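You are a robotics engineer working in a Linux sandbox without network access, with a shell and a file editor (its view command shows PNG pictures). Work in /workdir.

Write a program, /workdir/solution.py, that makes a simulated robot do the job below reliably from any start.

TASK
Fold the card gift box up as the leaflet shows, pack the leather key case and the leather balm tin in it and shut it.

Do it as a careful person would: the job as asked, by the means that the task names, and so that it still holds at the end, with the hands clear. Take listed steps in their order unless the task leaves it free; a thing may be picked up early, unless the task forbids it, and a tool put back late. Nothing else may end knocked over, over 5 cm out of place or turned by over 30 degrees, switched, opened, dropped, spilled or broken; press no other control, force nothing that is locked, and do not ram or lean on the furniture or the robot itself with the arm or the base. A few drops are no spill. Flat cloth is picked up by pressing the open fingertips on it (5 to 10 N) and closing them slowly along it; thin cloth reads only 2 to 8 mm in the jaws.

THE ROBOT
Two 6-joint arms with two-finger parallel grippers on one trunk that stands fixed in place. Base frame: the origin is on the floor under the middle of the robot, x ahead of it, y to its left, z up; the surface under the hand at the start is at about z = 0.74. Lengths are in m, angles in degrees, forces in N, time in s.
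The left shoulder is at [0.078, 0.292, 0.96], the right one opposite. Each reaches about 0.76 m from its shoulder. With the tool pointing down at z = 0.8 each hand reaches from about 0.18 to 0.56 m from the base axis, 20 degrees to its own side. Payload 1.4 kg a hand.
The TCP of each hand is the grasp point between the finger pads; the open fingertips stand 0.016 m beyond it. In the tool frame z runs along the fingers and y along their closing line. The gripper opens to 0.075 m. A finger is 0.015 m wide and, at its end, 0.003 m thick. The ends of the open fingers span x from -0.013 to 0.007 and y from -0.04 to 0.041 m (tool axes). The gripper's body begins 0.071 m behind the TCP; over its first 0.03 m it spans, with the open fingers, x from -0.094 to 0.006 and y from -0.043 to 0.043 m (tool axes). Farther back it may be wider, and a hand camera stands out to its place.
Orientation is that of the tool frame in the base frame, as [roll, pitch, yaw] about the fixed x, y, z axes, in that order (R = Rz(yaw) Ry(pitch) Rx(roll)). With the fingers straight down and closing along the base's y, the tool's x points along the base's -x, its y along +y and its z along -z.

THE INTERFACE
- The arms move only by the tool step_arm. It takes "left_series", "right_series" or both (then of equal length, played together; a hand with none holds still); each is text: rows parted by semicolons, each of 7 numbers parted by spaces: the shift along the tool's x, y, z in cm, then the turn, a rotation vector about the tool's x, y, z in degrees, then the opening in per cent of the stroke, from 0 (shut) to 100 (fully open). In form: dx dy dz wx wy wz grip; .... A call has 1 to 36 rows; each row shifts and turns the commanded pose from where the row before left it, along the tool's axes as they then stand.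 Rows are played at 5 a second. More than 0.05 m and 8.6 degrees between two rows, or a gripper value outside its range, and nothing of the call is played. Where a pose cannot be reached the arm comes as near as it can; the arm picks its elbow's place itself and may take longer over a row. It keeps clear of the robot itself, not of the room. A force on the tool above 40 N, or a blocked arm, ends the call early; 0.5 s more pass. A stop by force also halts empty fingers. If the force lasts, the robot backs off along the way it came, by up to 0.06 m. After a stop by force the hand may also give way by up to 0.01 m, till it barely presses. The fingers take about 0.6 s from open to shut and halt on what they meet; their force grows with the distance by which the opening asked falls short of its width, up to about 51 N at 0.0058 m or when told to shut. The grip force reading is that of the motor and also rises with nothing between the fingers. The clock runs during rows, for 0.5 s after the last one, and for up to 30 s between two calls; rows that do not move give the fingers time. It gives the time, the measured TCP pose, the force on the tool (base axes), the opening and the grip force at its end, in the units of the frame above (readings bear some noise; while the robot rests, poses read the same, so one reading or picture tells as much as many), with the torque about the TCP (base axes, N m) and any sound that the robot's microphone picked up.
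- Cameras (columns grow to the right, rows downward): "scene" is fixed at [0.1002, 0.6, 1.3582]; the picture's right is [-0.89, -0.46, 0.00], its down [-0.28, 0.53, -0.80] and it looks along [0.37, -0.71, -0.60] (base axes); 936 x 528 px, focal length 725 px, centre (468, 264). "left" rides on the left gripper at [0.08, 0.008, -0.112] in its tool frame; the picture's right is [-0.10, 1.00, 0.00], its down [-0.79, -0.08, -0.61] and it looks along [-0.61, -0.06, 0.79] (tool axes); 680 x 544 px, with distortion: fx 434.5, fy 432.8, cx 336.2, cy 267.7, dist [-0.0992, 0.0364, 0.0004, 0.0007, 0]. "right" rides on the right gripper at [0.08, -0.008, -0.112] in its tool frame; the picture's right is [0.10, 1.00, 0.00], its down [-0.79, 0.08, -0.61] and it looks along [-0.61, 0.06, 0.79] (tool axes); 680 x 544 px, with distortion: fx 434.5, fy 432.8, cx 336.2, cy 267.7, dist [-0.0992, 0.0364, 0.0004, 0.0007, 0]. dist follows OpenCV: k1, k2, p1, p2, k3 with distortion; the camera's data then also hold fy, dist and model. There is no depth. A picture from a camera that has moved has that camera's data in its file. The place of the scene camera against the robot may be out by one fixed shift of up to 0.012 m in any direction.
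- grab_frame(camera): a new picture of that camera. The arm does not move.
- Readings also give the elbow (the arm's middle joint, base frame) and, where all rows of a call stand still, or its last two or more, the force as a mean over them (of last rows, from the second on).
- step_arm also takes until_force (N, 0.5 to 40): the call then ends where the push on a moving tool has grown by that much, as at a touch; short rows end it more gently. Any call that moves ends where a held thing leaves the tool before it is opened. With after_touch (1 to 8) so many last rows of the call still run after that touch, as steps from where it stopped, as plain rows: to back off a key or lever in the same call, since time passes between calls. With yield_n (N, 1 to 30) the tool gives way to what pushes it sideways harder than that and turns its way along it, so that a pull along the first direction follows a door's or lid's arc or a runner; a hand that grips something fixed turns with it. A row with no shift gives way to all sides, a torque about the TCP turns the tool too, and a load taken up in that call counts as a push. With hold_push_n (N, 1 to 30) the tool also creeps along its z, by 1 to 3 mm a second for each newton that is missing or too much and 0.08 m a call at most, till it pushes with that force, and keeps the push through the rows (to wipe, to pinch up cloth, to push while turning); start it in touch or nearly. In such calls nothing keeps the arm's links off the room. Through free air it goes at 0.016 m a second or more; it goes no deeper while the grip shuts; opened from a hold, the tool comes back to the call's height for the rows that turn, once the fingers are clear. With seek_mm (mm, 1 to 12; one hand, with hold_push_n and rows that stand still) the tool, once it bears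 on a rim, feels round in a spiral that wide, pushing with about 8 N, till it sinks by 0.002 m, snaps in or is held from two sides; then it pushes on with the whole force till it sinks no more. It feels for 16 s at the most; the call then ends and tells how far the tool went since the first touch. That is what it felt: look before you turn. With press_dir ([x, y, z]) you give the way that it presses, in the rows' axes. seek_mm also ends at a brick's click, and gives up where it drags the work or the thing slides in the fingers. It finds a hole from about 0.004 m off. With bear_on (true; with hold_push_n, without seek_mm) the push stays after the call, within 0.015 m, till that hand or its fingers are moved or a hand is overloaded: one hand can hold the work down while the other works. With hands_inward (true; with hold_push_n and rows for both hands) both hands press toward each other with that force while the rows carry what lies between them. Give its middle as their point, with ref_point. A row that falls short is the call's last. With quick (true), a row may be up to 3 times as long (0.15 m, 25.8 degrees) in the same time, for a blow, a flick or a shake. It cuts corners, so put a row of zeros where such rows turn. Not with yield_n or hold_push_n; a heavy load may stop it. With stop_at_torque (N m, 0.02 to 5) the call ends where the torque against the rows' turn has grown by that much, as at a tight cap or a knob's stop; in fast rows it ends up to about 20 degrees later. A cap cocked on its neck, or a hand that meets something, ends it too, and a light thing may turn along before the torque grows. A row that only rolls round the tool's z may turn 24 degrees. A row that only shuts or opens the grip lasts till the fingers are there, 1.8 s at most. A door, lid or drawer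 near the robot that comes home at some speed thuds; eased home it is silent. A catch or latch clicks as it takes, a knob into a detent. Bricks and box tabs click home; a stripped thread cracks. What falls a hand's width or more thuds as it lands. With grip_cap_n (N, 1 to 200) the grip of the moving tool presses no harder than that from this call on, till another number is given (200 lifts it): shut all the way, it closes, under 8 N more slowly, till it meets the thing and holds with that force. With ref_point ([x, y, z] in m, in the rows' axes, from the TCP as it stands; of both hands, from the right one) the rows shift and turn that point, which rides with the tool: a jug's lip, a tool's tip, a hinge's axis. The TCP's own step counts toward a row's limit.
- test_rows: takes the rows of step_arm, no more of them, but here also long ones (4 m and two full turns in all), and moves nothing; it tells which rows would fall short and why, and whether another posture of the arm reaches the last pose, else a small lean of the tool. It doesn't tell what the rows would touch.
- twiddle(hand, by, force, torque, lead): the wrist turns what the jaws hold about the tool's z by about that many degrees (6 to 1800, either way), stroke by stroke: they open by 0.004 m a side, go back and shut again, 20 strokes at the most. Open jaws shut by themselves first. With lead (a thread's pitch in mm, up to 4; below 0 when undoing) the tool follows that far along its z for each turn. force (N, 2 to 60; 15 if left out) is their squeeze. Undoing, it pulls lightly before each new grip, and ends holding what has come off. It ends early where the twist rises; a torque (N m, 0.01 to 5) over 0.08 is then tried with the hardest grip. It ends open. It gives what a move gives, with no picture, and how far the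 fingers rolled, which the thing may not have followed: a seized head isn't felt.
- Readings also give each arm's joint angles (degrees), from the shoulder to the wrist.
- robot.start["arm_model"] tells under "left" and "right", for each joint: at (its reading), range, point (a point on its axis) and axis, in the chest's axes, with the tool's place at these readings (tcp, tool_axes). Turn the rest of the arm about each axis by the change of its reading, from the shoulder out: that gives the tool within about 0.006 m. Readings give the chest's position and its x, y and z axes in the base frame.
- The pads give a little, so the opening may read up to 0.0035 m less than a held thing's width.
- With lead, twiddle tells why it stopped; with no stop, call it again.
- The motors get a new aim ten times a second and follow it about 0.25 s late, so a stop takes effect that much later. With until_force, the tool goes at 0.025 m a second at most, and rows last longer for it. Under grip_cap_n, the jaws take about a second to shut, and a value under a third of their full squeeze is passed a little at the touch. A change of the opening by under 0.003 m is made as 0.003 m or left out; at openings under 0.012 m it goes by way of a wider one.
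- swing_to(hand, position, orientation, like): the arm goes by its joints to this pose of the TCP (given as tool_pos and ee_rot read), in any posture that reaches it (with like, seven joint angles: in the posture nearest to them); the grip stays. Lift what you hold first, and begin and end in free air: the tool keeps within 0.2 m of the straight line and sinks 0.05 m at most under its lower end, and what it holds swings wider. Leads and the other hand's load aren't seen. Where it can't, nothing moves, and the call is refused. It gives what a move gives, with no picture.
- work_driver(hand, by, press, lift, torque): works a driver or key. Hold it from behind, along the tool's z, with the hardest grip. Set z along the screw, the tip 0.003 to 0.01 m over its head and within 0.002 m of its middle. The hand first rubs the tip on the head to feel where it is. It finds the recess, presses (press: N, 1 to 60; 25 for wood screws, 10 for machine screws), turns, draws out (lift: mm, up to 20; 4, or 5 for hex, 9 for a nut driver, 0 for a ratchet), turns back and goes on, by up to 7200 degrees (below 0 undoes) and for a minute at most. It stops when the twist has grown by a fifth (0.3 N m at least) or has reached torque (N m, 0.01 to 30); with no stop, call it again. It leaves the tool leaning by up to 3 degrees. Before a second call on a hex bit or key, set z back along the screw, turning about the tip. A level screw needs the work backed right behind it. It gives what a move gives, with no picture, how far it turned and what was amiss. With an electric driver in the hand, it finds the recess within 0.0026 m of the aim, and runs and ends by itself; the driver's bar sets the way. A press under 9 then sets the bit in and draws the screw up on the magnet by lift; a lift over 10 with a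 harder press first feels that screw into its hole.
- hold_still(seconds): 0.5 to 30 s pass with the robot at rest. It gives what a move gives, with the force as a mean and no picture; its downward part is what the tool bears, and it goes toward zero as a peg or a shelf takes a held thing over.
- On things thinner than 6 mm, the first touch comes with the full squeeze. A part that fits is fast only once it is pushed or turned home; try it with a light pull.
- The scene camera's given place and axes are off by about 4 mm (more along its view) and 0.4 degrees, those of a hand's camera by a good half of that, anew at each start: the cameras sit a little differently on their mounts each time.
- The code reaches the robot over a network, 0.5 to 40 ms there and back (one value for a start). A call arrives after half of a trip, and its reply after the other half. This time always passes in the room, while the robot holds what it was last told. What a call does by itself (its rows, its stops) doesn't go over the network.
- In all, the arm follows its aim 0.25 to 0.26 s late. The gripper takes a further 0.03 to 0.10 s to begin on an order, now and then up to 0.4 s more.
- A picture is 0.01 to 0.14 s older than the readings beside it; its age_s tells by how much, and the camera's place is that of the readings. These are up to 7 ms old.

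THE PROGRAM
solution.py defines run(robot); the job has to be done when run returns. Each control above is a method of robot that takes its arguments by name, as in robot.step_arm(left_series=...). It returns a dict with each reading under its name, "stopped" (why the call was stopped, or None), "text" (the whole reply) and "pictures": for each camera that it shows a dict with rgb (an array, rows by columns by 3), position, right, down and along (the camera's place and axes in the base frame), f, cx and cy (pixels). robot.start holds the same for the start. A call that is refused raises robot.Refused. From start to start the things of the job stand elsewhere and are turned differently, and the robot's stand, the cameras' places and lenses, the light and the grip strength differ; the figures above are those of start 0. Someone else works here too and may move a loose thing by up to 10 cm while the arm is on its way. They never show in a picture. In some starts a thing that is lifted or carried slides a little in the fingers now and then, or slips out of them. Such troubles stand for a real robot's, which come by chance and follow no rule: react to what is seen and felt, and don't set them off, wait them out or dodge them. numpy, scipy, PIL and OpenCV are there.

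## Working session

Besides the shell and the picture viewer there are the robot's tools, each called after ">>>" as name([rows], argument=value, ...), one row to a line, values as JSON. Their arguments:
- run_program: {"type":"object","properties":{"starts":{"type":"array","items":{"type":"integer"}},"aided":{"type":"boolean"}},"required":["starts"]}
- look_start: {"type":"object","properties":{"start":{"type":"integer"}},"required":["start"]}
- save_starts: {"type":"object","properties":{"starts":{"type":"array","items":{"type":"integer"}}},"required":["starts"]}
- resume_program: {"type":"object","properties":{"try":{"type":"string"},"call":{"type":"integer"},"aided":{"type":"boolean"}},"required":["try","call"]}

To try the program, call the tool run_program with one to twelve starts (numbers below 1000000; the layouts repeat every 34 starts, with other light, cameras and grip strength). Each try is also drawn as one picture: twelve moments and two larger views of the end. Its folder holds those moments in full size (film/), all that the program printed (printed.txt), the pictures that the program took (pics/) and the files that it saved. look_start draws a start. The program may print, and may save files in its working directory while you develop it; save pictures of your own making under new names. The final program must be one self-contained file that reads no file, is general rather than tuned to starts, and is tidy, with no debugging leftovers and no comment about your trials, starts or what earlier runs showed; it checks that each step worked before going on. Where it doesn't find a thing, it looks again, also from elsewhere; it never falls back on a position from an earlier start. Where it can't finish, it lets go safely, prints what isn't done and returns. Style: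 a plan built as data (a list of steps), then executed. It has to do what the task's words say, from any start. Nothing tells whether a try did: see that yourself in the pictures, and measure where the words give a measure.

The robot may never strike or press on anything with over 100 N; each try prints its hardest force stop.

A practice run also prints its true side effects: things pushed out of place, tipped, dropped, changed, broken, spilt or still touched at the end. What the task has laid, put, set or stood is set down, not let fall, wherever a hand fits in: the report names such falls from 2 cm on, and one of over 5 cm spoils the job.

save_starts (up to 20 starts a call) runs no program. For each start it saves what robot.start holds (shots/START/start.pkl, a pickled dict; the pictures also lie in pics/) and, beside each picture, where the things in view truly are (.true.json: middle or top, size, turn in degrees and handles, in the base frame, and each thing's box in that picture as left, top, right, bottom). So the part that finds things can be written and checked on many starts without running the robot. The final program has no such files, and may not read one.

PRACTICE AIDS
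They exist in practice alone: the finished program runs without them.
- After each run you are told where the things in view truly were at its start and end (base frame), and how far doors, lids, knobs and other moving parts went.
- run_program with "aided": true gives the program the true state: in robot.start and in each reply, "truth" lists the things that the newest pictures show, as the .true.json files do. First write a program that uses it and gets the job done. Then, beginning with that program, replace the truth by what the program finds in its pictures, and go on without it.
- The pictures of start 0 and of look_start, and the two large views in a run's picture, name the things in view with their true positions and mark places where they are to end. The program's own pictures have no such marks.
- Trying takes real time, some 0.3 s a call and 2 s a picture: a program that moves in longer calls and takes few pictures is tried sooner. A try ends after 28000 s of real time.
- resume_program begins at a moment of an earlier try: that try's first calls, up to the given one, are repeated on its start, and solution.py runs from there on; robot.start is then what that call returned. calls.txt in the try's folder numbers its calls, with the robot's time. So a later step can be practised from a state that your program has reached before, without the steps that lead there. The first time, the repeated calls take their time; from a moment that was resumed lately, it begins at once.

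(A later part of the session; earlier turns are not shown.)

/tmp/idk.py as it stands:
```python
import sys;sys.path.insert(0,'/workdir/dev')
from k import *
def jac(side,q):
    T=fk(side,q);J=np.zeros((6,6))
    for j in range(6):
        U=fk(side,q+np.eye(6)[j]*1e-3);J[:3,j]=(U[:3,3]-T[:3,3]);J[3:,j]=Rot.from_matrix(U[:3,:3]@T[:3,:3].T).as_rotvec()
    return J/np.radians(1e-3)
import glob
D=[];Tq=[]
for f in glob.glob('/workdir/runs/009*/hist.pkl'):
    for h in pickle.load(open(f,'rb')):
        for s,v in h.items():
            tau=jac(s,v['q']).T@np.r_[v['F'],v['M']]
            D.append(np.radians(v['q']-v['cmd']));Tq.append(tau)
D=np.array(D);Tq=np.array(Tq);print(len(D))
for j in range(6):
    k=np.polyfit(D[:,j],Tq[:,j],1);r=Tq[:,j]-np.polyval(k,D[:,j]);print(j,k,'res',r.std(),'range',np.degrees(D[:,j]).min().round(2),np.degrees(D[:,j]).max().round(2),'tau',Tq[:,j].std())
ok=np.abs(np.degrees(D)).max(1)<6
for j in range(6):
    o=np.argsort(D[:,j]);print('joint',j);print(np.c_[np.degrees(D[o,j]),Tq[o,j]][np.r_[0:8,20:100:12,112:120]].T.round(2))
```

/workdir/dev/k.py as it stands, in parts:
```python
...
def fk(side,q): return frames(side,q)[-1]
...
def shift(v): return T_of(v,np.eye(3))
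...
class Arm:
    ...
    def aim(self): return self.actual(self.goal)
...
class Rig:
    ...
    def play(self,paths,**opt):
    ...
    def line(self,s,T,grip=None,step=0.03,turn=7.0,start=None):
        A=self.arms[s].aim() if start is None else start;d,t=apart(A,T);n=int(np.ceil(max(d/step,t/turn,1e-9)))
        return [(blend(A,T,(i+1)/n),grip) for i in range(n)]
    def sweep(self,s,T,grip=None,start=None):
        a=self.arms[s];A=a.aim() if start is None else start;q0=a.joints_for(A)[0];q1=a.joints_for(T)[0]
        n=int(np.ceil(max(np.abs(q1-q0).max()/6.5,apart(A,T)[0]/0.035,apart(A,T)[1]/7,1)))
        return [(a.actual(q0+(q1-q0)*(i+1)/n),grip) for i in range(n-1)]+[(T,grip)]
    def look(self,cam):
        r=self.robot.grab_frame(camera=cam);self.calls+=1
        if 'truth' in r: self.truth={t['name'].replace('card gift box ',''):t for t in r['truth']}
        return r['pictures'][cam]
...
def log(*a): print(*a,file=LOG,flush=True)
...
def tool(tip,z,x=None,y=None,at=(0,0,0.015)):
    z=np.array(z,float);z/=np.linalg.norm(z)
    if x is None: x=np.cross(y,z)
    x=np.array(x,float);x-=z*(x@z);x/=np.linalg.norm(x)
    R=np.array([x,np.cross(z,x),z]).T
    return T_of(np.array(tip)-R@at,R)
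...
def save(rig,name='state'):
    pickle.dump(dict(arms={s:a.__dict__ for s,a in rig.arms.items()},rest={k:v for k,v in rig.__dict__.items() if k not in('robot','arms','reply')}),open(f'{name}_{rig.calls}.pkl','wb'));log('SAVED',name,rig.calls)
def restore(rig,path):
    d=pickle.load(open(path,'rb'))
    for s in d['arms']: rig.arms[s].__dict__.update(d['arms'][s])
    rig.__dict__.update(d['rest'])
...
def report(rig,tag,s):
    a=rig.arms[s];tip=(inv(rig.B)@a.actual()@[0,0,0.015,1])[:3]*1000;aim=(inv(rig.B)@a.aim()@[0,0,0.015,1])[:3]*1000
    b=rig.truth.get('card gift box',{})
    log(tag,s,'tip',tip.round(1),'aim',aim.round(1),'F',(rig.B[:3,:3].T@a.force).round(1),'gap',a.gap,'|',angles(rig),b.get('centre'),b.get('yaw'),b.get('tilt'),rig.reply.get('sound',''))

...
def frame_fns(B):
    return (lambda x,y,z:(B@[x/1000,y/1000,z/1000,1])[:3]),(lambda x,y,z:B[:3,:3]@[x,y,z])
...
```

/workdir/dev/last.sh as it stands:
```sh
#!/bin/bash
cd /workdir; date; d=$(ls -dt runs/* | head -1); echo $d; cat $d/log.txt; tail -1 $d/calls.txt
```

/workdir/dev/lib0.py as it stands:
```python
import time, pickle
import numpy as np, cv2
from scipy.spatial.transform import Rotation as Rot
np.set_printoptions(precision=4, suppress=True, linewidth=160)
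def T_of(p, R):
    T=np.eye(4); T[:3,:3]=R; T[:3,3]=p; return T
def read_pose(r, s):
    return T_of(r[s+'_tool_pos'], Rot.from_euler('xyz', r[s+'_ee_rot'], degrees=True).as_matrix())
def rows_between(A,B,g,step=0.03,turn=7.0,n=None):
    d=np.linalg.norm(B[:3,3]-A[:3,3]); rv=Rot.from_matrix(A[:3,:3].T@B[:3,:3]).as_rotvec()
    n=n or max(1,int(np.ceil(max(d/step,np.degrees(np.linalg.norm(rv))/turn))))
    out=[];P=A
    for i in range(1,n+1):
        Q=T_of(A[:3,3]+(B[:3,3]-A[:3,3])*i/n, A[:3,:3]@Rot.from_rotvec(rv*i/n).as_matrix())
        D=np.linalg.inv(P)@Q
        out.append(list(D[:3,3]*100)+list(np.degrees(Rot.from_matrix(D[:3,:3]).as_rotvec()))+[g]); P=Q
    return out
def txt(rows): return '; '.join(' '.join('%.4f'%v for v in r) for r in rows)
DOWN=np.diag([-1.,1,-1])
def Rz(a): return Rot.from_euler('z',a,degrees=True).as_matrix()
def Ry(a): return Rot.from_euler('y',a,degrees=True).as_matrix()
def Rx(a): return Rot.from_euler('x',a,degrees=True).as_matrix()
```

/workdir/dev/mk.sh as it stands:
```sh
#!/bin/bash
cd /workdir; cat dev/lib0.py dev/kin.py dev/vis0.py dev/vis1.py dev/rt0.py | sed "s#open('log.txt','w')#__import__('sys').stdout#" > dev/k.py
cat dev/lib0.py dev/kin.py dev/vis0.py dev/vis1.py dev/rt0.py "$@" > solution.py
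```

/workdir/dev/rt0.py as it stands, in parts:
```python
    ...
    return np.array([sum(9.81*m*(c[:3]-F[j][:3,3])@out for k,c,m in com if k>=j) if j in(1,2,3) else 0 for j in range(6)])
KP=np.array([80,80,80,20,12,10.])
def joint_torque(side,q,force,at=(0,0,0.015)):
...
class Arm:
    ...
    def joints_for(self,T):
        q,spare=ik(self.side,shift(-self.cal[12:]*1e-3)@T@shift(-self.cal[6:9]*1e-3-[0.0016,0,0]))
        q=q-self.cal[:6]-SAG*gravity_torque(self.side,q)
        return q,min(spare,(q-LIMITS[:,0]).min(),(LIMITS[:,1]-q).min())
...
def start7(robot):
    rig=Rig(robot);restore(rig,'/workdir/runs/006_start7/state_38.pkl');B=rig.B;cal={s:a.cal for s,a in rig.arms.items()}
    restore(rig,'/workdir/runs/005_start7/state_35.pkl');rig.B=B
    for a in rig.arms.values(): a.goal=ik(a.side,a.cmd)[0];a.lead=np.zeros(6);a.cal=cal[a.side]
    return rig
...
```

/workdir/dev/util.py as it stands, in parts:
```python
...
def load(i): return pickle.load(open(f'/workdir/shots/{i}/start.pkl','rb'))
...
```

>>> resume_program(try="008_start18", call=58, aided=true)

```text
start 18: the program ran to its end; ended at 104 s after 24 calls; force stops 0; side effects: none; picture: runs/010_start18/film.png
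truly, at the start (base frame, m): card gift box middle [0.475, -0.043, 0.741], turned -175.0 degrees; leather key case middle [0.587, 0.223, 0.75], turned 161.0 degrees; card gift box inside top [0.475, -0.045, 0.743], turned -175.0 degrees; leather balm tin middle [0.428, 0.226, 0.75], turned -55.0 degrees; card gift box right lid wing middle [0.39, -0.234, 0.741], turned to 0.0 degrees (shut 90.0, open 0.0); card gift box lid flap middle [0.498, -0.304, 0.741], turned to 0.0 degrees (shut 90.0, open 0.0); card gift box lid middle [0.49, -0.222, 0.741], turned to -0.0 degrees (shut 90.0, open 0.0); card gift box right back ear middle [0.371, -0.144, 0.741], turned to 0.0 degrees (shut 90.0, open 0.0); card gift box back wall middle [0.483, -0.135, 0.741], turned to -0.0 degrees (shut 90.0, open 0.0)
truly, at the end (base frame, m): card gift box middle [0.476, -0.055, 0.742], turned -175.0 degrees; leather key case middle [0.587, 0.223, 0.75], turned 161.0 degrees; card gift box inside top [0.476, -0.056, 0.743], turned -175.0 degrees; leather balm tin middle [0.428, 0.226, 0.75], turned -55.0 degrees; card gift box lid middle [0.49, -0.233, 0.741], turned to 0.0 degrees (shut 90.0, open 0.0); card gift box lid flap middle [0.497, -0.316, 0.742], turned to 1.0 degrees (shut 90.0, open 0.0); card gift box left lid wing middle [0.591, -0.228, 0.742], turned to 0.2 degrees (shut 90.0, open 0.0); card gift box right lid wing middle [0.39, -0.245, 0.742], turned to 0.2 degrees (shut 90.0, open 0.0); card gift box back wall middle [0.483, -0.147, 0.742], turned to -0.0 degrees (shut 90.0, open 0.0); card gift box left back ear middle [0.595, -0.137, 0.742], turned to 0.0 degrees (shut 90.0, open 0.0); card gift box right back ear middle [0.372, -0.155, 0.742], turned to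 0.0 degrees (shut 90.0, open 0.0); card gift box left side middle [0.588, -0.046, 0.742], turned to 0.0 degrees (shut 90.0, open 0.0); card gift box right side middle [0.364, -0.064, 0.742], turned to 0.1 degrees (shut 90.0, open 0.0); card gift box front wall middle [0.468, 0.037, 0.742], turned to 0.0 degrees (shut 90.0, open 0.0); card gift box left front ear middle [0.58, 0.047, 0.742], turned to 0.0 degrees (shut 90.0, open 0.0); card gift box right front ear middle [0.357, 0.028, 0.742], turned to 0.0 degrees (shut 90.0, open 0.0)
truly, parts that move: card gift box right lid wing turns from 90 (shut) to 0 (open) degrees: 0 at the start, 0 to 0.2 on the way, 0.2 at the end; card gift box lid flap turns from 90 (shut) to 0 (open) degrees: 0 at the start, 0 to 13.3 on the way, 1 at the end; card gift box lid turns from 90 (shut) to 0 (open) degrees: -0 at the start, -0 to -0 on the way, 0 at the end; card gift box right back ear turns from 90 (shut) to 0 (open) degrees: 0 at the start, 0 to 0 on the way, 0 at the end; card gift box back wall turns from 90 (shut) to 0 (open) degrees: -0 at the start, -0.1 to -0 on the way, -0 at the end; card gift box left lid wing turns from 90 (shut) to 0 (open) degrees: 0 at the start, 0 to 0.2 on the way, 0.2 at the end; card gift box left back ear turns from 90 (shut) to 0 (open) degrees: 0 at the start, 0 to 0 on the way, 0 at the end; card gift box right side turns from 90 (shut) to 0 (open) degrees: -0 at the start, -0 to 0.1 on the way, 0.1 at the end
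```

```bash
cd /workdir; dev/last.sh
```

```text
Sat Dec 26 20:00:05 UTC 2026
runs/010_start18
hover right tip [  7.1 249.2   4. ] aim [  5.9 250.1   4.4] F [-1.2  0.3 -0.1] gap 0.0749 |  [0.475, -0.043, 0.741] -175.0 0 
down right tip [  7.9 251.5  -1.1] aim [  5.9 250.1  -0.5] F [ 1.6 -2.2 13.5] gap 0.0745 |  [0.475, -0.043, 0.741] -175.0 0 
pinch right tip [  7.8 249.7  -0.9] aim [  5.9 246.6  -0.3] F [-1.   0.4 12.2] gap 0.0728 |  [0.475, -0.044, 0.742] -175.0 0 
5.1
0 right tip [  7.8 248.8   0.2] aim [  5.9 246.6   1.5] F [-4.9  1.8 11.8] gap 0.0724 | lf=3 [0.475, -0.044, 0.742] -175.0 0 
4.8
3 right tip [  7.3 249.    1.5] aim [  5.9 246.6   2.6] F [-2.5  1.4 12.3] gap 0.07 | lf=6 [0.475, -0.043, 0.742] -175.0 0 
7.7
6 right tip [  7.6 248.7   2.6] aim [  5.9 246.5   3.8] F [ 1.5  1.6 13. ] gap 0.0696 | lf=10 [0.475, -0.043, 0.742] -175.0 0 
6.6
10 right tip [  7.5 248.3   4. ] aim [  5.9 246.3   5.3] F [-2.8  1.8 12.2] gap 0.0696 | lf=13 [0.475, -0.043, 0.742] -175.0 0 
5.0
15 right tip [  7.8 242.7   5.1] aim [  5.9 245.9   7.2] F [ 0.9  0.5 11.7] gap 0.0522 | lf=1 [0.475, -0.046, 0.742] -175.0 0 
0.0
20 right tip [  7.8 234.1   2.3] aim [  5.9 245.3   9. ] F [-1.  -1.5 10.9] gap 0.0105 | lf=1 [0.476, -0.054, 0.742] -175.0 0 
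0.1
30 right tip [  7.8 232.2   1.3] aim [  5.9 243.7  12.4] F [ 4.3 -1.2 10.2] gap 0.0 | lf=1 [0.476, -0.058, 0.742] -175.0 0 
20.0
40 right tip [  7.8 231.4   1.7] aim [  5.9 241.5  15.5] F [ 6.1 -0.5  9.8] gap 0.0 | lf=1 [0.476, -0.058, 0.742] -175.0 0 
19.6
50 right tip [  8.3 230.6   1.6] aim [  5.9 238.8  18.2] F [4.6 0.8 8.7] gap 0.0 | lf=1 [0.476, -0.058, 0.742] -175.0 0 
19.5
60 right tip [  8.7 228.    2.3] aim [  5.9 235.7  20.4] F [3.5 1.7 7.8] gap 0.0 | lf=1 [0.476, -0.058, 0.742] -175.0 0 
20.0
SAVED state 78
open right tip [  7.6 250.5  26.2] aim [  5.9 235.7  20.4] F [-0.7  3.2 11.4] gap 0.0735 | lf=1 [0.476, -0.058, 0.742] -175.0 0 
up right tip [  3.9 236.1  83.6] aim [  5.9 235.7  80.4] F [ 6.   2.2 -0.4] gap 0.0745 | lf=1 [0.476, -0.055, 0.742] -175.0 0 
up right tip [  3.9 236.1  83.6] aim [  5.9 235.7  80.4] F [ 6.   2.2 -0.4] gap 0.0745 | lf=1 [0.476, -0.055, 0.742] -175.0 0 
82 104.0 s grab_frame
```

```bash
cd /workdir/runs/010_start18; ls pics; python3 -c "
import cv2,glob,numpy as np
f=sorted(glob.glob('pics/*right.png'))[-7:-3]
I=[cv2.resize(cv2.imread(x)[200:420,100:600],None,fx=1.6,fy=1.6) for x in f]
cv2.imwrite('/workdir/tmp/a.png',np.vstack([np.hstack(I[:2]),np.hstack(I[2:])]))"
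```

```text
075_right.json
075_right.png
077_right.json
077_right.png
080_right.json
080_right.png
086_right.json
086_right.png
091_right.json
091_right.png
095_right.json
095_right.png
101_right.json
101_right.png
```

View /workdir/tmp/a.png

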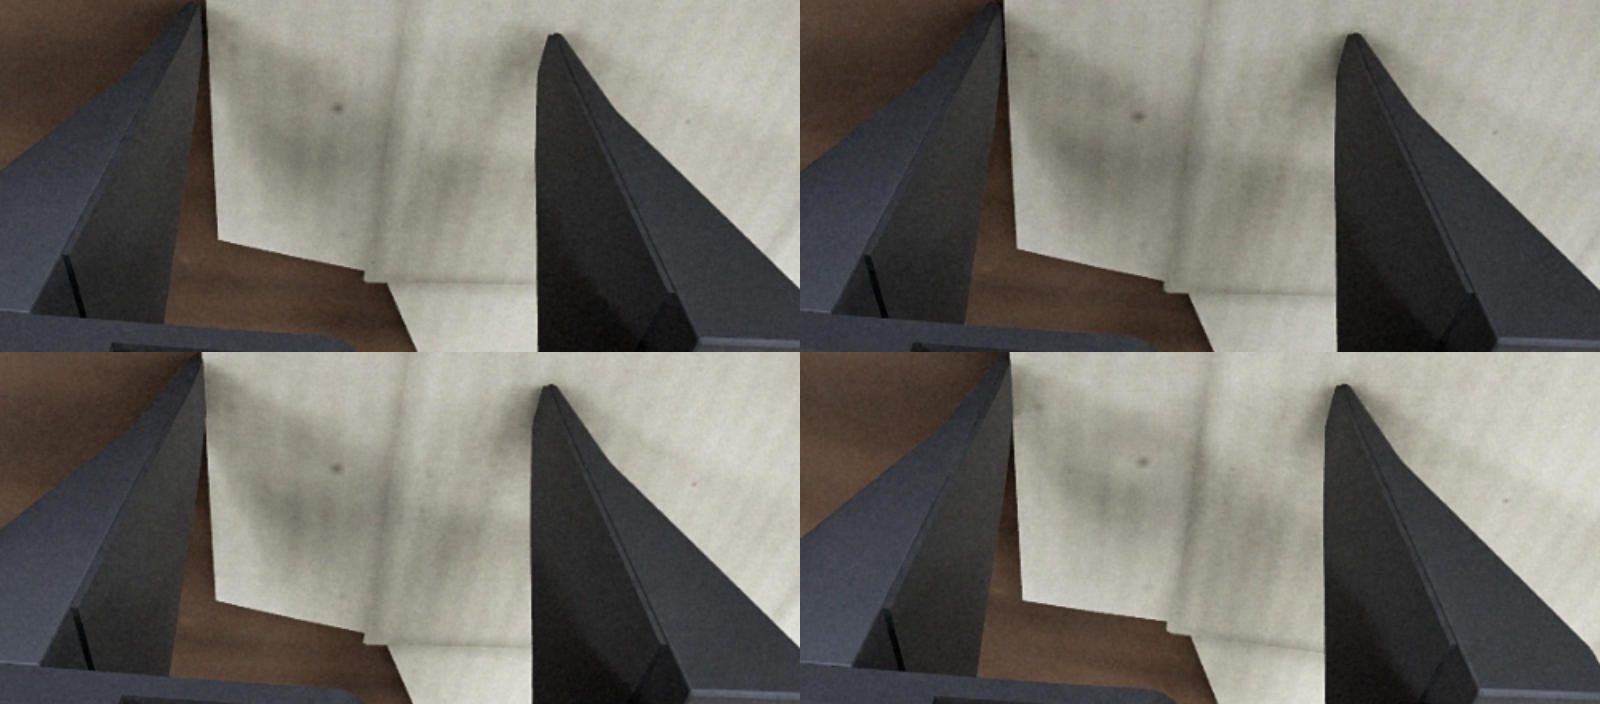

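```bash
cd /workdir/dev; cat > e5.py <<'E'
CHECK=False
def run(robot):
    rig=Rig(robot);restore(rig,'/workdir/runs/008_start18/state_58.pkl');W,D=frame_fns(rig.B);s='right';a=rig.arms[s]
    H=240.5-3.9;L=43;back=24
    def P(phi,gap,z=1.5):
        u=np.radians(phi);y=np.array(D(0,np.cos(u),np.sin(u)));zz=np.array(D(0,np.sin(u),-np.cos(u)))
        sg=1 if np.cross(y,zz)[0]<0 else -1
        at=(0,-sg*(gap/2000+0.001),0.015)
        return tool(W(6,H-back,z),zz,y=sg*y,at=at),at
    g=73
    T,at=P(-2.4,g,40);rig.play({s:rig.sweep(s,T,g/.75)})
    T,at=P(-2.4,g,6);rig.play({s:rig.line(s,T,step=.01)});report(rig,'hover',s);rig.look(s)
    T,at=P(-3,g,1.5);F=np.array([0,0,-18.])
    rig.play({s:[(T,None,F*k/3,at) for k in(0,1,2,3,3,3,3)]});report(rig,'down',s)
    T,at=P(-3,68,1.5)
    rig.play({s:[(T,0,F,at)]*8},grip_cap_n=14);report(rig,'pinch',s);log(rig.reply[s+'_grip_force']);save(rig)
    def Q(th):
        u=np.radians(th);ex,ez=back+L*np.cos(u),L*np.sin(u)
        T,at=P(np.degrees(np.arctan2(ez,ex)),np.hypot(ex,ez)+1);return (T,0,F,at)
    for ths in((0,5,10,15,20),(25,30,35),(40,45,50),(55,60,65)):
        rig.play({s:[Q(th) for th in ths]});report(rig,ths[-1],s);log(rig.reply[s+'_grip_force'])
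    rig.look(s)
    save(rig);T=Q(65)[0]
    rig.play({s:[(T,90)]*3});report(rig,'open',s)
    rig.play({s:rig.line(s,shift([0,0,0.06])@T)});report(rig,'up',s)
    robot.hold_still(seconds=5);rig.look(s);report(rig,'up',s)
E
./mk.sh dev/e5.py
```

```text
(no output)
```

>>> resume_program(try="008_start18", call=58, aided=true)

```text
start 18: the program ran to its end; ended at 96 s after 14 calls; force stops 0; side effects: none; picture: runs/011_start18/film.png
truly, at the start (base frame, m): card gift box middle [0.475, -0.043, 0.741], turned -175.0 degrees; leather key case middle [0.587, 0.223, 0.75], turned 161.0 degrees; card gift box inside top [0.475, -0.045, 0.743], turned -175.0 degrees; leather balm tin middle [0.428, 0.226, 0.75], turned -55.0 degrees; card gift box right lid wing middle [0.39, -0.234, 0.741], turned to 0.0 degrees (shut 90.0, open 0.0); card gift box lid flap middle [0.498, -0.304, 0.741], turned to 0.0 degrees (shut 90.0, open 0.0); card gift box lid middle [0.49, -0.222, 0.741], turned to -0.0 degrees (shut 90.0, open 0.0); card gift box right back ear middle [0.371, -0.144, 0.741], turned to 0.0 degrees (shut 90.0, open 0.0); card gift box back wall middle [0.483, -0.135, 0.741], turned to -0.0 degrees (shut 90.0, open 0.0)
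truly, at the end (base frame, m): card gift box middle [0.476, -0.05, 0.742], turned -175.0 degrees; leather key case middle [0.587, 0.223, 0.75], turned 161.0 degrees; card gift box inside top [0.476, -0.051, 0.743], turned -175.0 degrees; leather balm tin middle [0.428, 0.226, 0.75], turned -55.0 degrees; card gift box lid flap middle [0.497, -0.31, 0.744], turned to 6.5 degrees (shut 90.0, open 0.0); card gift box lid middle [0.49, -0.228, 0.741], turned to 0.0 degrees (shut 90.0, open 0.0); card gift box right lid wing middle [0.39, -0.24, 0.742], turned to 0.4 degrees (shut 90.0, open 0.0); card gift box left lid wing middle [0.591, -0.223, 0.742], turned to 0.2 degrees (shut 90.0, open 0.0); card gift box back wall middle [0.483, -0.142, 0.742], turned to -0.0 degrees (shut 90.0, open 0.0); card gift box right back ear middle [0.372, -0.15, 0.742], turned to 0.1 degrees (shut 90.0, open 0.0); card gift box left back ear middle [0.595, -0.132, 0.742], turned to 0.0 degrees (shut 90.0, open 0.0); card gift box right side middle [0.364, -0.059, 0.742], turned to 0.1 degrees (shut 90.0, open 0.0); card gift box left side middle [0.588, -0.041, 0.742], turned to 0.0 degrees (shut 90.0, open 0.0); card gift box front wall middle [0.468, 0.042, 0.742], turned to 0.0 degrees (shut 90.0, open 0.0); card gift box right front ear middle [0.357, 0.033, 0.742], turned to 0.0 degrees (shut 90.0, open 0.0); card gift box left front ear middle [0.58, 0.052, 0.742], turned to 0.0 degrees (shut 90.0, open 0.0)
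truly, parts that move: card gift box right lid wing turns from 90 (shut) to 0 (open) degrees: 0 at the start, 0 to 0.4 on the way, 0.4 at the end; card gift box lid flap turns from 90 (shut) to 0 (open) degrees: 0 at the start, 0 to 6.5 on the way, 6.5 at the end; card gift box lid turns from 90 (shut) to 0 (open) degrees: -0 at the start, -0 to 0.1 on the way, 0 at the end; card gift box right back ear turns from 90 (shut) to 0 (open) degrees: 0 at the start, 0 to 0.1 on the way, 0.1 at the end; card gift box back wall turns from 90 (shut) to 0 (open) degrees: -0 at the start, -0.1 to -0 on the way, -0 at the end; card gift box left lid wing turns from 90 (shut) to 0 (open) degrees: 0 at the start, 0 to 0.2 on the way, 0.2 at the end; card gift box left back ear turns from 90 (shut) to 0 (open) degrees: 0 at the start, 0 to 0 on the way, 0 at the end; card gift box right side turns from 90 (shut) to 0 (open) degrees: -0 at the start, -0 to 0.1 on the way, 0.1 at the end
```

```bash
cd /workdir; dev/last.sh
```

```text
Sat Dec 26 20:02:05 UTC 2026
runs/011_start18
hover right tip [  7.1 249.2   4. ] aim [  5.9 250.1   4.4] F [-1.2  0.3 -0.1] gap 0.0749 |  [0.475, -0.043, 0.741] -175.0 0 
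down right tip [  8.1 251.9  -1.6] aim [  5.9 250.1  -0.5] F [ 2.1 -3.1 17.3] gap 0.0745 |  [0.475, -0.043, 0.741] -175.0 0 
pinch right tip [  8.3 250.9  -1.3] aim [  5.9 247.6  -0.3] F [-2.1  0.5 16.1] gap 0.0717 |  [0.475, -0.044, 0.742] -175.0 0 
10.3
SAVED state 63
20 right tip [  7.8 246.    6.2] aim [  5.9 246.3   9.2] F [ 3.7  0.1 15.7] gap 0.0532 | lf=6 [0.475, -0.043, 0.742] -175.0 0 
0.0
35 right tip [  7.6 237.3   7.3] aim [  5.9 243.6  14.4] F [-3.8  0.1 12.9] gap 0.0333 | lf=6 [0.476, -0.046, 0.742] -175.0 0 
0.0
50 right tip [  7.9 229.8   4.9] aim [  5.9 239.7  18.8] F [-0.5 -0.9 12.6] gap 0.0157 | lf=6 [0.476, -0.048, 0.742] -175.0 0 
0.0
65 right tip [  9.  225.6   1.5] aim [  5.9 234.8  22. ] F [ 3.6  1.5 12. ] gap 0.0 | lf=6 [0.476, -0.051, 0.742] -175.0 0 
0.1
SAVED state 68
open right tip [  7.9 242.5  27.9] aim [  5.9 234.8  22. ] F [-4.5 -0.5  0.5] gap 0.0672 | lf=6 [0.476, -0.05, 0.742] -175.0 0 
up right tip [  4.5 234.   80.7] aim [  5.9 234.8  82. ] F [ 0.2  0.5 -1.4] gap 0.0672 | lf=6 [0.476, -0.05, 0.742] -175.0 0 
up right tip [  4.5 234.   80.7] aim [  5.9 234.8  82. ] F [ 0.2  0.5 -1.4] gap 0.0672 | lf=6 [0.476, -0.05, 0.742] -175.0 0 
72 95.6 s grab_frame
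```

```bash
cd /workdir/dev; cat > e5.py <<'E'
CHECK=False
def run(robot):
    rig=Rig(robot);restore(rig,'/workdir/runs/011_start18/state_68.pkl');W,D=frame_fns(rig.B);s='right';a=rig.arms[s]
    H=240.5-3.9+7;L=43;back=24
    def P(phi,gap,z=1.5):
        u=np.radians(phi);y=np.array(D(0,np.cos(u),np.sin(u)));zz=np.array(D(0,np.sin(u),-np.cos(u)))
        sg=1 if np.cross(y,zz)[0]<0 else -1
        at=(0,-sg*(gap/2000+0.001),0.015)
        return tool(W(6,H-back,z),zz,y=sg*y,at=at),at
    g=74
    rig.play({s:rig.line(s,shift([0,0,0.04])@a.aim())});
    T,at=P(-2.4,g,40);rig.play({s:rig.sweep(s,T,g/.75)},grip_cap_n=200)
    T,at=P(-2.4,g,6);rig.play({s:rig.line(s,T,step=.01)});report(rig,'hover',s);rig.look(s)
    T,at=P(-2,g,1.5);F=np.array([0,0,-14.])
    rig.play({s:[(T,None,F*k/3,at) for k in(0,1,2,3,3,3,3)]});report(rig,'down',s)
    T,at=P(-2,68,1.5)
    rig.play({s:[(T,0,F,at)]*8},grip_cap_n=10);report(rig,'pinch',s);log(rig.reply[s+'_grip_force']);save(rig)
    def Q(th):
        u=np.radians(th);ex,ez=back+L*np.cos(u),L*np.sin(u)
        T,at=P(np.degrees(np.arctan2(ez,ex)),np.hypot(ex,ez)+1);return (T,0,F,at)
    for th in range(0,70,5):
        rig.play({s:[Q(th)]});report(rig,th,s);log(rig.reply[s+'_grip_force'])
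        if th in(20,40): rig.look(s)
    rig.look(s)
    save(rig);T=Q(65)[0]
    rig.play({s:[(T,90)]*3});report(rig,'open',s)
    rig.play({s:rig.line(s,shift([0,0,0.06])@T)});report(rig,'up',s)
    robot.hold_still(seconds=5);rig.look(s);report(rig,'up',s)
E
./mk.sh dev/e5.py
```

```text
(no output)
```

>>> resume_program(try="011_start18", call=68, aided=true)

```text
start 18: the program ran to its end; ended at 117 s after 27 calls; force stops 0; side effects: none; picture: runs/012_start18/film.png
truly, at the start (base frame, m): card gift box middle [0.475, -0.043, 0.741], turned -175.0 degrees; leather key case middle [0.587, 0.223, 0.75], turned 161.0 degrees; card gift box inside top [0.475, -0.045, 0.743], turned -175.0 degrees; leather balm tin middle [0.428, 0.226, 0.75], turned -55.0 degrees; card gift box right lid wing middle [0.39, -0.234, 0.741], turned to 0.0 degrees (shut 90.0, open 0.0); card gift box lid flap middle [0.498, -0.304, 0.741], turned to 0.0 degrees (shut 90.0, open 0.0); card gift box lid middle [0.49, -0.222, 0.741], turned to -0.0 degrees (shut 90.0, open 0.0); card gift box right back ear middle [0.371, -0.144, 0.741], turned to 0.0 degrees (shut 90.0, open 0.0); card gift box back wall middle [0.483, -0.135, 0.741], turned to -0.0 degrees (shut 90.0, open 0.0)
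truly, at the end (base frame, m): card gift box middle [0.475, -0.055, 0.742], turned -176.0 degrees; leather key case middle [0.587, 0.223, 0.75], turned 161.0 degrees; card gift box inside top [0.475, -0.056, 0.743], turned -176.0 degrees; leather balm tin middle [0.428, 0.226, 0.75], turned -55.0 degrees; card gift box lid flap middle [0.495, -0.315, 0.744], turned to 7.2 degrees (shut 90.0, open 0.0); card gift box lid middle [0.489, -0.233, 0.741], turned to 0.0 degrees (shut 90.0, open 0.0); card gift box right lid wing middle [0.388, -0.244, 0.742], turned to 0.4 degrees (shut 90.0, open 0.0); card gift box left lid wing middle [0.59, -0.228, 0.742], turned to 0.3 degrees (shut 90.0, open 0.0); card gift box back wall middle [0.482, -0.147, 0.742], turned to -0.0 degrees (shut 90.0, open 0.0); card gift box right back ear middle [0.37, -0.155, 0.742], turned to 0.1 degrees (shut 90.0, open 0.0); card gift box left back ear middle [0.594, -0.137, 0.742], turned to 0.1 degrees (shut 90.0, open 0.0); card gift box right side middle [0.363, -0.063, 0.742], turned to 0.1 degrees (shut 90.0, open 0.0); card gift box left side middle [0.587, -0.046, 0.742], turned to 0.0 degrees (shut 90.0, open 0.0); card gift box front wall middle [0.468, 0.037, 0.742], turned to -0.0 degrees (shut 90.0, open 0.0); card gift box right front ear middle [0.356, 0.029, 0.742], turned to 0.0 degrees (shut 90.0, open 0.0); card gift box left front ear middle [0.579, 0.046, 0.742], turned to 0.0 degrees (shut 90.0, open 0.0)
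truly, parts that move: card gift box right lid wing turns from 90 (shut) to 0 (open) degrees: 0 at the start, 0 to 0.4 on the way, 0.4 at the end; card gift box lid flap turns from 90 (shut) to 0 (open) degrees: 0 at the start, 0 to 21.7 on the way, 7.2 at the end; card gift box lid turns from 90 (shut) to 0 (open) degrees: -0 at the start, -0 to 0.1 on the way, 0 at the end; card gift box right back ear turns from 90 (shut) to 0 (open) degrees: 0 at the start, 0 to 0.1 on the way, 0.1 at the end; card gift box back wall turns from 90 (shut) to 0 (open) degrees: -0 at the start, -0.1 to -0 on the way, -0 at the end; card gift box left lid wing turns from 90 (shut) to 0 (open) degrees: 0 at the start, 0 to 0.3 on the way, 0.3 at the end; card gift box left back ear turns from 90 (shut) to 0 (open) degrees: 0 at the start, 0 to 0.1 on the way, 0.1 at the end; card gift box right side turns from 90 (shut) to 0 (open) degrees: -0 at the start, -0 to 0.1 on the way, 0.1 at the end
```

```bash
cd /workdir; dev/last.sh
```

```text
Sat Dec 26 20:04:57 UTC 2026
runs/012_start18
hover right tip [  5.9 257.    4.1] aim [  5.9 257.6   4.4] F [-1.  -0.   0.4] gap 0.0742 | lf=6 [0.476, -0.051, 0.742] -175.0 0 
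down right tip [  7.  258.8  -1. ] aim [  5.9 257.6   0.2] F [-5.   0.7 14.1] gap 0.0742 | lf=6 [0.476, -0.051, 0.742] -175.0 0 
pinch right tip [  7.1 258.   -1.1] aim [  5.9 254.6   0.3] F [-1.5  1.4 13. ] gap 0.0703 | lf=7 [0.476, -0.052, 0.742] -175.0 0 
7.6
SAVED state 74
0 right tip [  6.9 257.8   0.4] aim [  5.9 254.6   1.5] F [-1.8  1.7 12.1] gap 0.0703 | lf=10 [0.476, -0.052, 0.742] -175.0 0 
7.2
5 right tip [  6.9 257.8   2.5] aim [  5.9 254.5   3.5] F [-0.2  1.2 12.5] gap 0.0675 | lf=16 [0.476, -0.051, 0.742] -175.0 0 
7.5
10 right tip [  6.9 257.2   4.7] aim [  5.9 254.3   5.4] F [-9.1  1.4 10.5] gap 0.0672 | lf=18 [0.476, -0.051, 0.742] -175.0 0 
6.6
15 right tip [  6.8 257.2   6.6] aim [  5.9 253.8   7.3] F [ 1.4  2.2 11.9] gap 0.064 | lf=22 [0.476, -0.051, 0.742] -175.0 0 
6.1
20 right tip [  7.1 252.5   5.6] aim [  5.9 253.3   9.2] F [ 6.7  0.6 12.6] gap 0.0409 | lf=7 [0.476, -0.051, 0.742] -175.0 0 
0.1
25 right tip [  6.9 250.7   5.2] aim [  5.9 252.5  11. ] F [ 7.2  0.6 11.2] gap 0.0315 | lf=7 [0.476, -0.052, 0.742] -175.0 0 
0.1
30 right tip [  7.6 244.8   1.5] aim [  5.9 251.6  12.7] F [ 2.  -1.8 10.3] gap 0.0 | lf=7 [0.476, -0.059, 0.742] -176.0 0 
0.0
35 right tip [  7.3 244.4   2. ] aim [  5.9 250.6  14.4] F [-3.7 -0.9  8.7] gap 0.0 | lf=7 [0.476, -0.059, 0.742] -176.0 0 
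0.1
40 right tip [  8.  243.9   2.5] aim [  5.9 249.4  16. ] F [4.8 0.5 5.8] gap 0.0 | lf=7 [0.476, -0.059, 0.742] -176.0 0 
0.1
45 right tip [  8.1 243.4   2. ] aim [  5.9 248.1  17.4] F [6.1 1.1 7.6] gap 0.0 | lf=7 [0.476, -0.059, 0.742] -176.0 0 
0.1
50 right tip [  7.8 242.6   2.2] aim [  5.9 246.7  18.8] F [4.3 1.8 7.4] gap 0.0 | lf=7 [0.476, -0.059, 0.742] -176.0 0 
0.2
55 right tip [  8.1 241.2   2.2] aim [  5.9 245.1  20. ] F [2.8 1.5 7.1] gap 0.0 | lf=7 [0.476, -0.059, 0.742] -176.0 0 
0.1
60 right tip [  8.1 240.4   2.2] aim [  5.9 243.5  21.1] F [5.1 3.2 8.1] gap 0.0 | lf=7 [0.476, -0.059, 0.742] -176.0 0 
0.1
65 right tip [  8.4 239.6   2.3] aim [  5.9 241.8  22. ] F [3.  2.4 7.4] gap 0.0 | lf=7 [0.476, -0.059, 0.742] -176.0 0 
0.1
SAVED state 91
open right tip [  8.8 251.2  27.8] aim [  5.9 241.8  22. ] F [-0.1  1.4  0.4] gap 0.0668 | lf=7 [0.475, -0.055, 0.742] -176.0 0 
up right tip [  7.1 242.6  81.4] aim [  5.9 241.8  82. ] F [-2.8  0.5 -2.3] gap 0.0668 | lf=7 [0.475, -0.055, 0.742] -176.0 0 
up right tip [  7.1 242.6  81.4] aim [  5.9 241.8  82. ] F [-2.8  0.5 -2.3] gap 0.0668 | lf=7 [0.475, -0.055, 0.742] -176.0 0 
95 117.4 s grab_frame
```

```bash
cd /workdir/dev; sed -i 's/F=np.array(\[0,0,-14.\])/F=np.array([0,0,-22.])/; s/grip_cap_n=10/grip_cap_n=22/; s/for th in range(0,70,5)/for th in range(0,70,8)/; s/if th in(20,40)/if th in(24,40)/' e5.py; ./mk.sh dev/e5.py
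```

```text
(no output)
```

>>> resume_program(try="011_start18", call=68, aided=true)

```text
start 18: the program ran to its end; ended at 113 s after 22 calls; force stops 0; side effects: none; picture: runs/013_start18/film.png
truly, at the start (base frame, m): card gift box middle [0.475, -0.043, 0.741], turned -175.0 degrees; leather key case middle [0.587, 0.223, 0.75], turned 161.0 degrees; card gift box inside top [0.475, -0.045, 0.743], turned -175.0 degrees; leather balm tin middle [0.428, 0.226, 0.75], turned -55.0 degrees; card gift box right lid wing middle [0.39, -0.234, 0.741], turned to 0.0 degrees (shut 90.0, open 0.0); card gift box lid flap middle [0.498, -0.304, 0.741], turned to 0.0 degrees (shut 90.0, open 0.0); card gift box lid middle [0.49, -0.222, 0.741], turned to -0.0 degrees (shut 90.0, open 0.0); card gift box right back ear middle [0.371, -0.144, 0.741], turned to 0.0 degrees (shut 90.0, open 0.0); card gift box back wall middle [0.483, -0.135, 0.741], turned to -0.0 degrees (shut 90.0, open 0.0)
truly, at the end (base frame, m): card gift box middle [0.474, -0.042, 0.742], turned -175.0 degrees; leather key case middle [0.587, 0.223, 0.75], turned 161.0 degrees; card gift box inside top [0.474, -0.044, 0.743], turned -175.0 degrees; leather balm tin middle [0.428, 0.226, 0.75], turned -55.0 degrees; card gift box lid flap middle [0.495, -0.301, 0.75], turned to 24.9 degrees (shut 90.0, open 0.0); card gift box lid middle [0.488, -0.221, 0.741], turned to 0.0 degrees (shut 90.0, open 0.0); card gift box left lid wing middle [0.589, -0.216, 0.742], turned to 0.3 degrees (shut 90.0, open 0.0); card gift box right lid wing middle [0.388, -0.232, 0.742], turned to 0.4 degrees (shut 90.0, open 0.0); card gift box back wall middle [0.482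, -0.134, 0.742], turned to -0.0 degrees (shut 90.0, open 0.0); card gift box left back ear middle [0.593, -0.125, 0.742], turned to 0.1 degrees (shut 90.0, open 0.0); card gift box right back ear middle [0.37, -0.142, 0.742], turned to 0.2 degrees (shut 90.0, open 0.0); card gift box left side middle [0.586, -0.033, 0.742], turned to 0.0 degrees (shut 90.0, open 0.0); card gift box right side middle [0.362, -0.051, 0.742], turned to 0.1 degrees (shut 90.0, open 0.0); card gift box front wall middle [0.467, 0.05, 0.742], turned to 0.0 degrees (shut 90.0, open 0.0); card gift box left front ear middle [0.579, 0.059, 0.742], turned to 0.0 degrees (shut 90.0, open 0.0); card gift box right front ear middle [0.355, 0.041, 0.742], turned to 0.0 degrees (shut 90.0, open 0.0)
truly, parts that move: card gift box right lid wing turns from 90 (shut) to 0 (open) degrees: 0 at the start, 0 to 0.4 on the way, 0.4 at the end; card gift box lid flap turns from 90 (shut) to 0 (open) degrees: 0 at the start, 0 to 56.4 on the way, 24.9 at the end; card gift box lid turns from 90 (shut) to 0 (open) degrees: -0 at the start, -0 to 0.1 on the way, 0 at the end; card gift box right back ear turns from 90 (shut) to 0 (open) degrees: 0 at the start, 0 to 0.2 on the way, 0.2 at the end; card gift box back wall turns from 90 (shut) to 0 (open) degrees: -0 at the start, -0.1 to -0 on the way, -0 at the end; card gift box left lid wing turns from 90 (shut) to 0 (open) degrees: 0.2 at the start, 0.2 to 0.3 on the way, 0.3 at the end; card gift box left back ear turns from 90 (shut) to 0 (open) degrees: 0 at the start, 0 to 0.1 on the way, 0.1 at the end; card gift box right side turns from 90 (shut) to 0 (open) degrees: 0.1 at the start, 0.1 to 0.1 on the way, 0.1 at the end
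```

```bash
cd /workdir; dev/last.sh
```

```text
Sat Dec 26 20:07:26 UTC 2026
runs/013_start18
hover right tip [  5.9 257.1   3.6] aim [  5.9 257.6   4.4] F [ 0.7 -0.5  1.4] gap 0.0742 | lf=6 [0.476, -0.051, 0.742] -175.0 0 
down right tip [  7.3 258.4  -1.9] aim [  5.9 257.6   0.2] F [-1.   0.5 20. ] gap 0.0745 | lf=6 [0.476, -0.051, 0.742] -175.0 0 
pinch right tip [  7.3 261.1  -1. ] aim [  5.9 254.6   0.3] F [-2.   1.1 19.7] gap 0.0616 | lf=11 [0.476, -0.051, 0.742] -175.0 0 
18.6
SAVED state 74
0 right tip [  7.2 262.3   0.3] aim [  5.9 254.6   1.5] F [-6.5  1.5 18.2] gap 0.0574 | lf=14 [0.476, -0.051, 0.742] -175.0 0 
14.8
8 right tip [  7.1 263.5   2.9] aim [  5.9 254.4   4.6] F [-0.1  1.6 18.7] gap 0.0497 | lf=21 [0.476, -0.049, 0.742] -175.0 0 
11.0
16 right tip [  6.9 263.9   4.4] aim [  5.9 253.7   7.7] F [ 2.7  1.3 18.3] gap 0.0399 | lf=23 [0.475, -0.046, 0.742] -175.0 0 
15.7
24 right tip [  6.9 263.    6.3] aim [  5.9 252.7  10.6] F [ 4.6  1.7 19.2] gap 0.0395 | lf=29 [0.475, -0.046, 0.742] -175.0 0 
19.5
32 right tip [  6.7 261.5   8. ] aim [  5.9 251.2  13.4] F [ 5.   3.6 19.5] gap 0.0395 | lf=34 [0.475, -0.046, 0.742] -175.0 0 
19.7
40 right tip [  6.8 259.9   9.6] aim [  5.9 249.4  16. ] F [ 5.2  3.8 17.3] gap 0.0392 | lf=40 [0.475, -0.046, 0.742] -175.0 0 
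18.5
48 right tip [  6.6 258.   11.6] aim [  5.9 247.3  18.2] F [-0.1  2.7 16.6] gap 0.0388 | lf=45 [0.475, -0.046, 0.742] -175.0 0 
19.6
56 right tip [  6.7 256.4  13.2] aim [  5.9 244.8  20.2] F [ 0.3  3.5 16.1] gap 0.0381 | lf=51 [0.475, -0.046, 0.742] -175.0 0 
19.7
64 right tip [  6.9 254.6  14.9] aim [  5.9 242.1  21.8] F [-5.   2.4 14.9] gap 0.0374 | lf=56 [0.475, -0.046, 0.742] -175.0 0 
19.3
SAVED state 86
open right tip [  9.2 252.6  28. ] aim [  5.9 241.8  22. ] F [-2.   0.9  0.2] gap 0.0672 | lf=25 [0.474, -0.042, 0.742] -175.0 0 
up right tip [  4.7 244.2  82.7] aim [  5.9 241.8  82. ] F [-7.6 -1.8 -2.1] gap 0.0672 | lf=25 [0.474, -0.042, 0.742] -175.0 0 
up right tip [  4.7 244.2  82.7] aim [  5.9 241.8  82. ] F [-7.6 -1.8 -2.1] gap 0.0672 | lf=25 [0.474, -0.042, 0.742] -175.0 0 
90 112.6 s grab_frame
```

```bash
cd /workdir/dev; cat > /tmp/m.py <<'E'
exec(open('/tmp/idk.py').read().split('import glob')[0])
H=pickle.load(open('/workdir/runs/013_start18/hist.pkl','rb'))
gaps=[0,74,74,74.5,61.6,57.4,49.7,39.9,39.5,39.5,39.2,38.8,38.1,37.4,67,67]
for h,g in zip(H,gaps):
    v=h['right'];T=fk('right',v['q']);
    A=max([(T@[0,s*(g/2000+.001),.015,1])[:3] for s in(1,-1)],key=lambda p:p[1])
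    M=np.array(v['M'])+np.cross(T[:3,3]-A,v['F'])
    tau=jac('right',v['q']).T@np.r_[v['F'],v['M']]
    print(g,M.round(2),v['F'],'tilt',np.degrees(np.arcsin(T[1,2])).round(1),(v['q']-v['cmd']).round(2),tau.round(2))
print(v['q'])
E
python3 /tmp/m.py
```

```text
0 [ 0.17 -0.14  0.03] [-6.8 -3.2  0.8] tilt -41.5 [ 0.33 -0.49  1.8  -1.33 -0.36  0.03] [-1.17  0.67  1.69  1.43 -0.04 -0.04]
74 [-0.03 -0.05 -0.22] [-4.1  0.3 -1.2] tilt 3.6 [ 0.46  0.34  0.46 -0.23  0.41  0.36] [0.07 1.18 1.5  0.92 0.03 0.09]
74 [-0.1   0.04 -0.09] [-0.7  0.4  1.4] tilt 3.8 [ 0.19 -0.18 -0.41  0.26  0.2   0.29] [ 0.11 -0.39  0.02  0.29 -0.03  0.09]
74.5 [-0.12 -0.08  0.05] [ 1.01 -0.39 19.98] tilt 2.6 [ 0.1  -6.7  -2.8   3.37 -4.12  0.3 ] [-0.16 -8.47 -4.01  0.75 -0.65 -0.01]
61.6 [0.15 0.12 0.07] [ 2.08 -0.92 19.74] tilt 1.6 [-0.37 -6.53 -2.74  3.23 -2.86  0.16] [-0.38 -8.42 -4.17  0.64 -0.63 -0.05]
57.4 [0.08 0.1  0.07] [ 6.6 -0.9 18.2] tilt -0.5 [-0.41 -5.97 -3.09  3.42 -2.17 -0.18] [-0.49 -8.81 -5.51 -0.63 -0.36  0.04]
49.7 [ 0.16 -0.15 -0.06] [ 0.2 -1.6 18.7] tilt -6.4 [-0.32 -5.87 -3.06  3.11  0.1  -0.59] [-0.75 -7.88 -3.64  0.74  0.07 -0.1 ]
39.9 [ 0.17 -0.27 -0.14] [-2.6 -1.5 18.3] tilt -11.5 [-0.49 -5.71 -2.88  2.25  1.61 -1.26] [-0.75 -7.22 -2.69  1.31  0.38 -0.09]
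39.5 [ 0.21 -0.32  0.04] [-4.4 -2.1 19.2] tilt -17.1 [-0.4  -5.9  -2.68  2.52  3.6  -1.55] [-0.8  -7.21 -2.2   1.82  0.73 -0.37]
39.5 [ 0.29 -0.34  0.05] [-4.7 -4.  19.5] tilt -22.1 [-0.46 -5.86 -2.34  2.24  5.08 -2.18] [-1.6  -7.2  -2.03  2.    1.23 -0.5 ]
39.2 [ 0.33 -0.41 -0.09] [-4.9 -4.2 17.3] tilt -27.5 [-0.5  -5.54 -2.44  2.58  6.78 -2.55] [-1.83 -6.28 -1.55  1.93  1.32 -0.34]
38.8 [ 0.28 -0.14  0.01] [ 0.3 -2.7 16.6] tilt -32.7 [-0.65 -5.25 -2.71  3.23  8.17 -2.9 ] [-1.16 -6.86 -2.86  0.98  1.42 -0.43]
38.1 [ 0.24 -0.06  0.01] [ 0.  -3.5 16.1] tilt -38.3 [-0.72 -5.57 -1.65  2.84  9.88 -3.44] [-1.5  -6.41 -2.41  1.26  1.72 -0.53]
37.4 [0.17 0.22 0.01] [ 5.2 -2.  14.9] tilt -43.7 [-0.89 -5.53 -1.45  3.48 11.22 -3.71] [-0.93 -6.75 -3.47  0.44  1.84 -0.59]
67 [-0.05  0.01  0.11] [ 2.06 -0.71  0.22] tilt -45.6 [-0.28 -0.23  0.87  0.68  3.42 -0.4 ] [-0.25 -0.45 -0.56 -0.35  0.33 -0.05]
67 [-0.08  0.19  0.18] [ 7.4  2.4 -2.1] tilt -42.6 [-0.13  0.49  0.3  -0.42  0.73 -0.45] [ 0.93 -0.19 -1.6  -1.74 -0.02  0.11]
[ 16.4748  63.7161  51.161   76.7718 131.3999  15.1032]
```

```bash
cd /workdir/dev; sed -i 's/KP=np.array(\[80,80,80,20,12,10.\])/KP=np.array([80,80,80,15,10,10.])/' rt0.py; cat > e6.py <<'E'
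CHECK=True
def run(robot):
    global CHECK
    rig=start7(robot);W,D=frame_fns(rig.B);r=rig.arms['right']
    L=lambda z:tool(W(-45,-30,z),D(-0.1,0.35,-1),x=D(0.5,-1,0))
    t=np.radians(20)
    def R(x,z):
        return max([tool(W(x,20,z),D(-np.sin(t),0,-np.cos(t)),y=np.array(D(np.cos(t),0,-np.sin(t)))*s,at=(0,-s*0.0023,0.015)) for s in(1,-1)],key=lambda T:r.joints_for(T)[1])
    log(r.joints_for(R(140,0)),r.joints_for(R(45,5)),rig.arms['left'].joints_for(L(0)))
    rig.play({'left':rig.sweep('left',L(60),0),'right':rig.sweep('right',R(146,60),0)})
    rig.play({'left':rig.line('left',L(6),step=.01),'right':rig.line('right',R(146,6),step=.01)});report(rig,'hover','left');report(rig,'hover','right')
    CHECK=False
    Fh=np.array([0,0,-18.]);N=10
    rig.play({'left':[(L(1.5),0,Fh*k/3) for k in(0,1,2,3,3,3)],'right':[(R(143,0),0),(R(140,-0.5),0),(R(138,-0.5),0,D(-1,0,-2))]});report(rig,'down','left');report(rig,'down','right')
    rig.look('right')
    def arc(th,N,M,rad=51.5):
        u=np.radians(th);e=np.array([np.cos(u),0,np.sin(u)]);n=np.array([-np.sin(u),0,np.cos(u)]);p=np.array([86.5,0,0])+rad*e-1.2*n
        F=D(*(-N*e+M/rad*1000*n));return (R(p[0],p[2]),0,F),(L(1.5),0,Fh-0.6*F*[1,1,0])
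    def go(seq):
        rig.play({'right':[a for a,b in seq],'left':[b for a,b in seq]});report(rig,'go','right')
    go([arc(0,N*k/3,-0.08) for k in(1,2,3,3)]);report(rig,'','left');save(rig)
    for th in(0,4,8,12,16,20,25,30,40): go([arc(th,N,min(0.2,0.05+th*0.012))])
    rig.play({'right':rig.line('right',R(150,30),step=.01),'left':[(L(1.5),0,Fh)]});rig.look('right');report(rig,'off','right');report(rig,'','left')
    save(rig)
E
./mk.sh dev/e6.py
```

```text
(no output)
```

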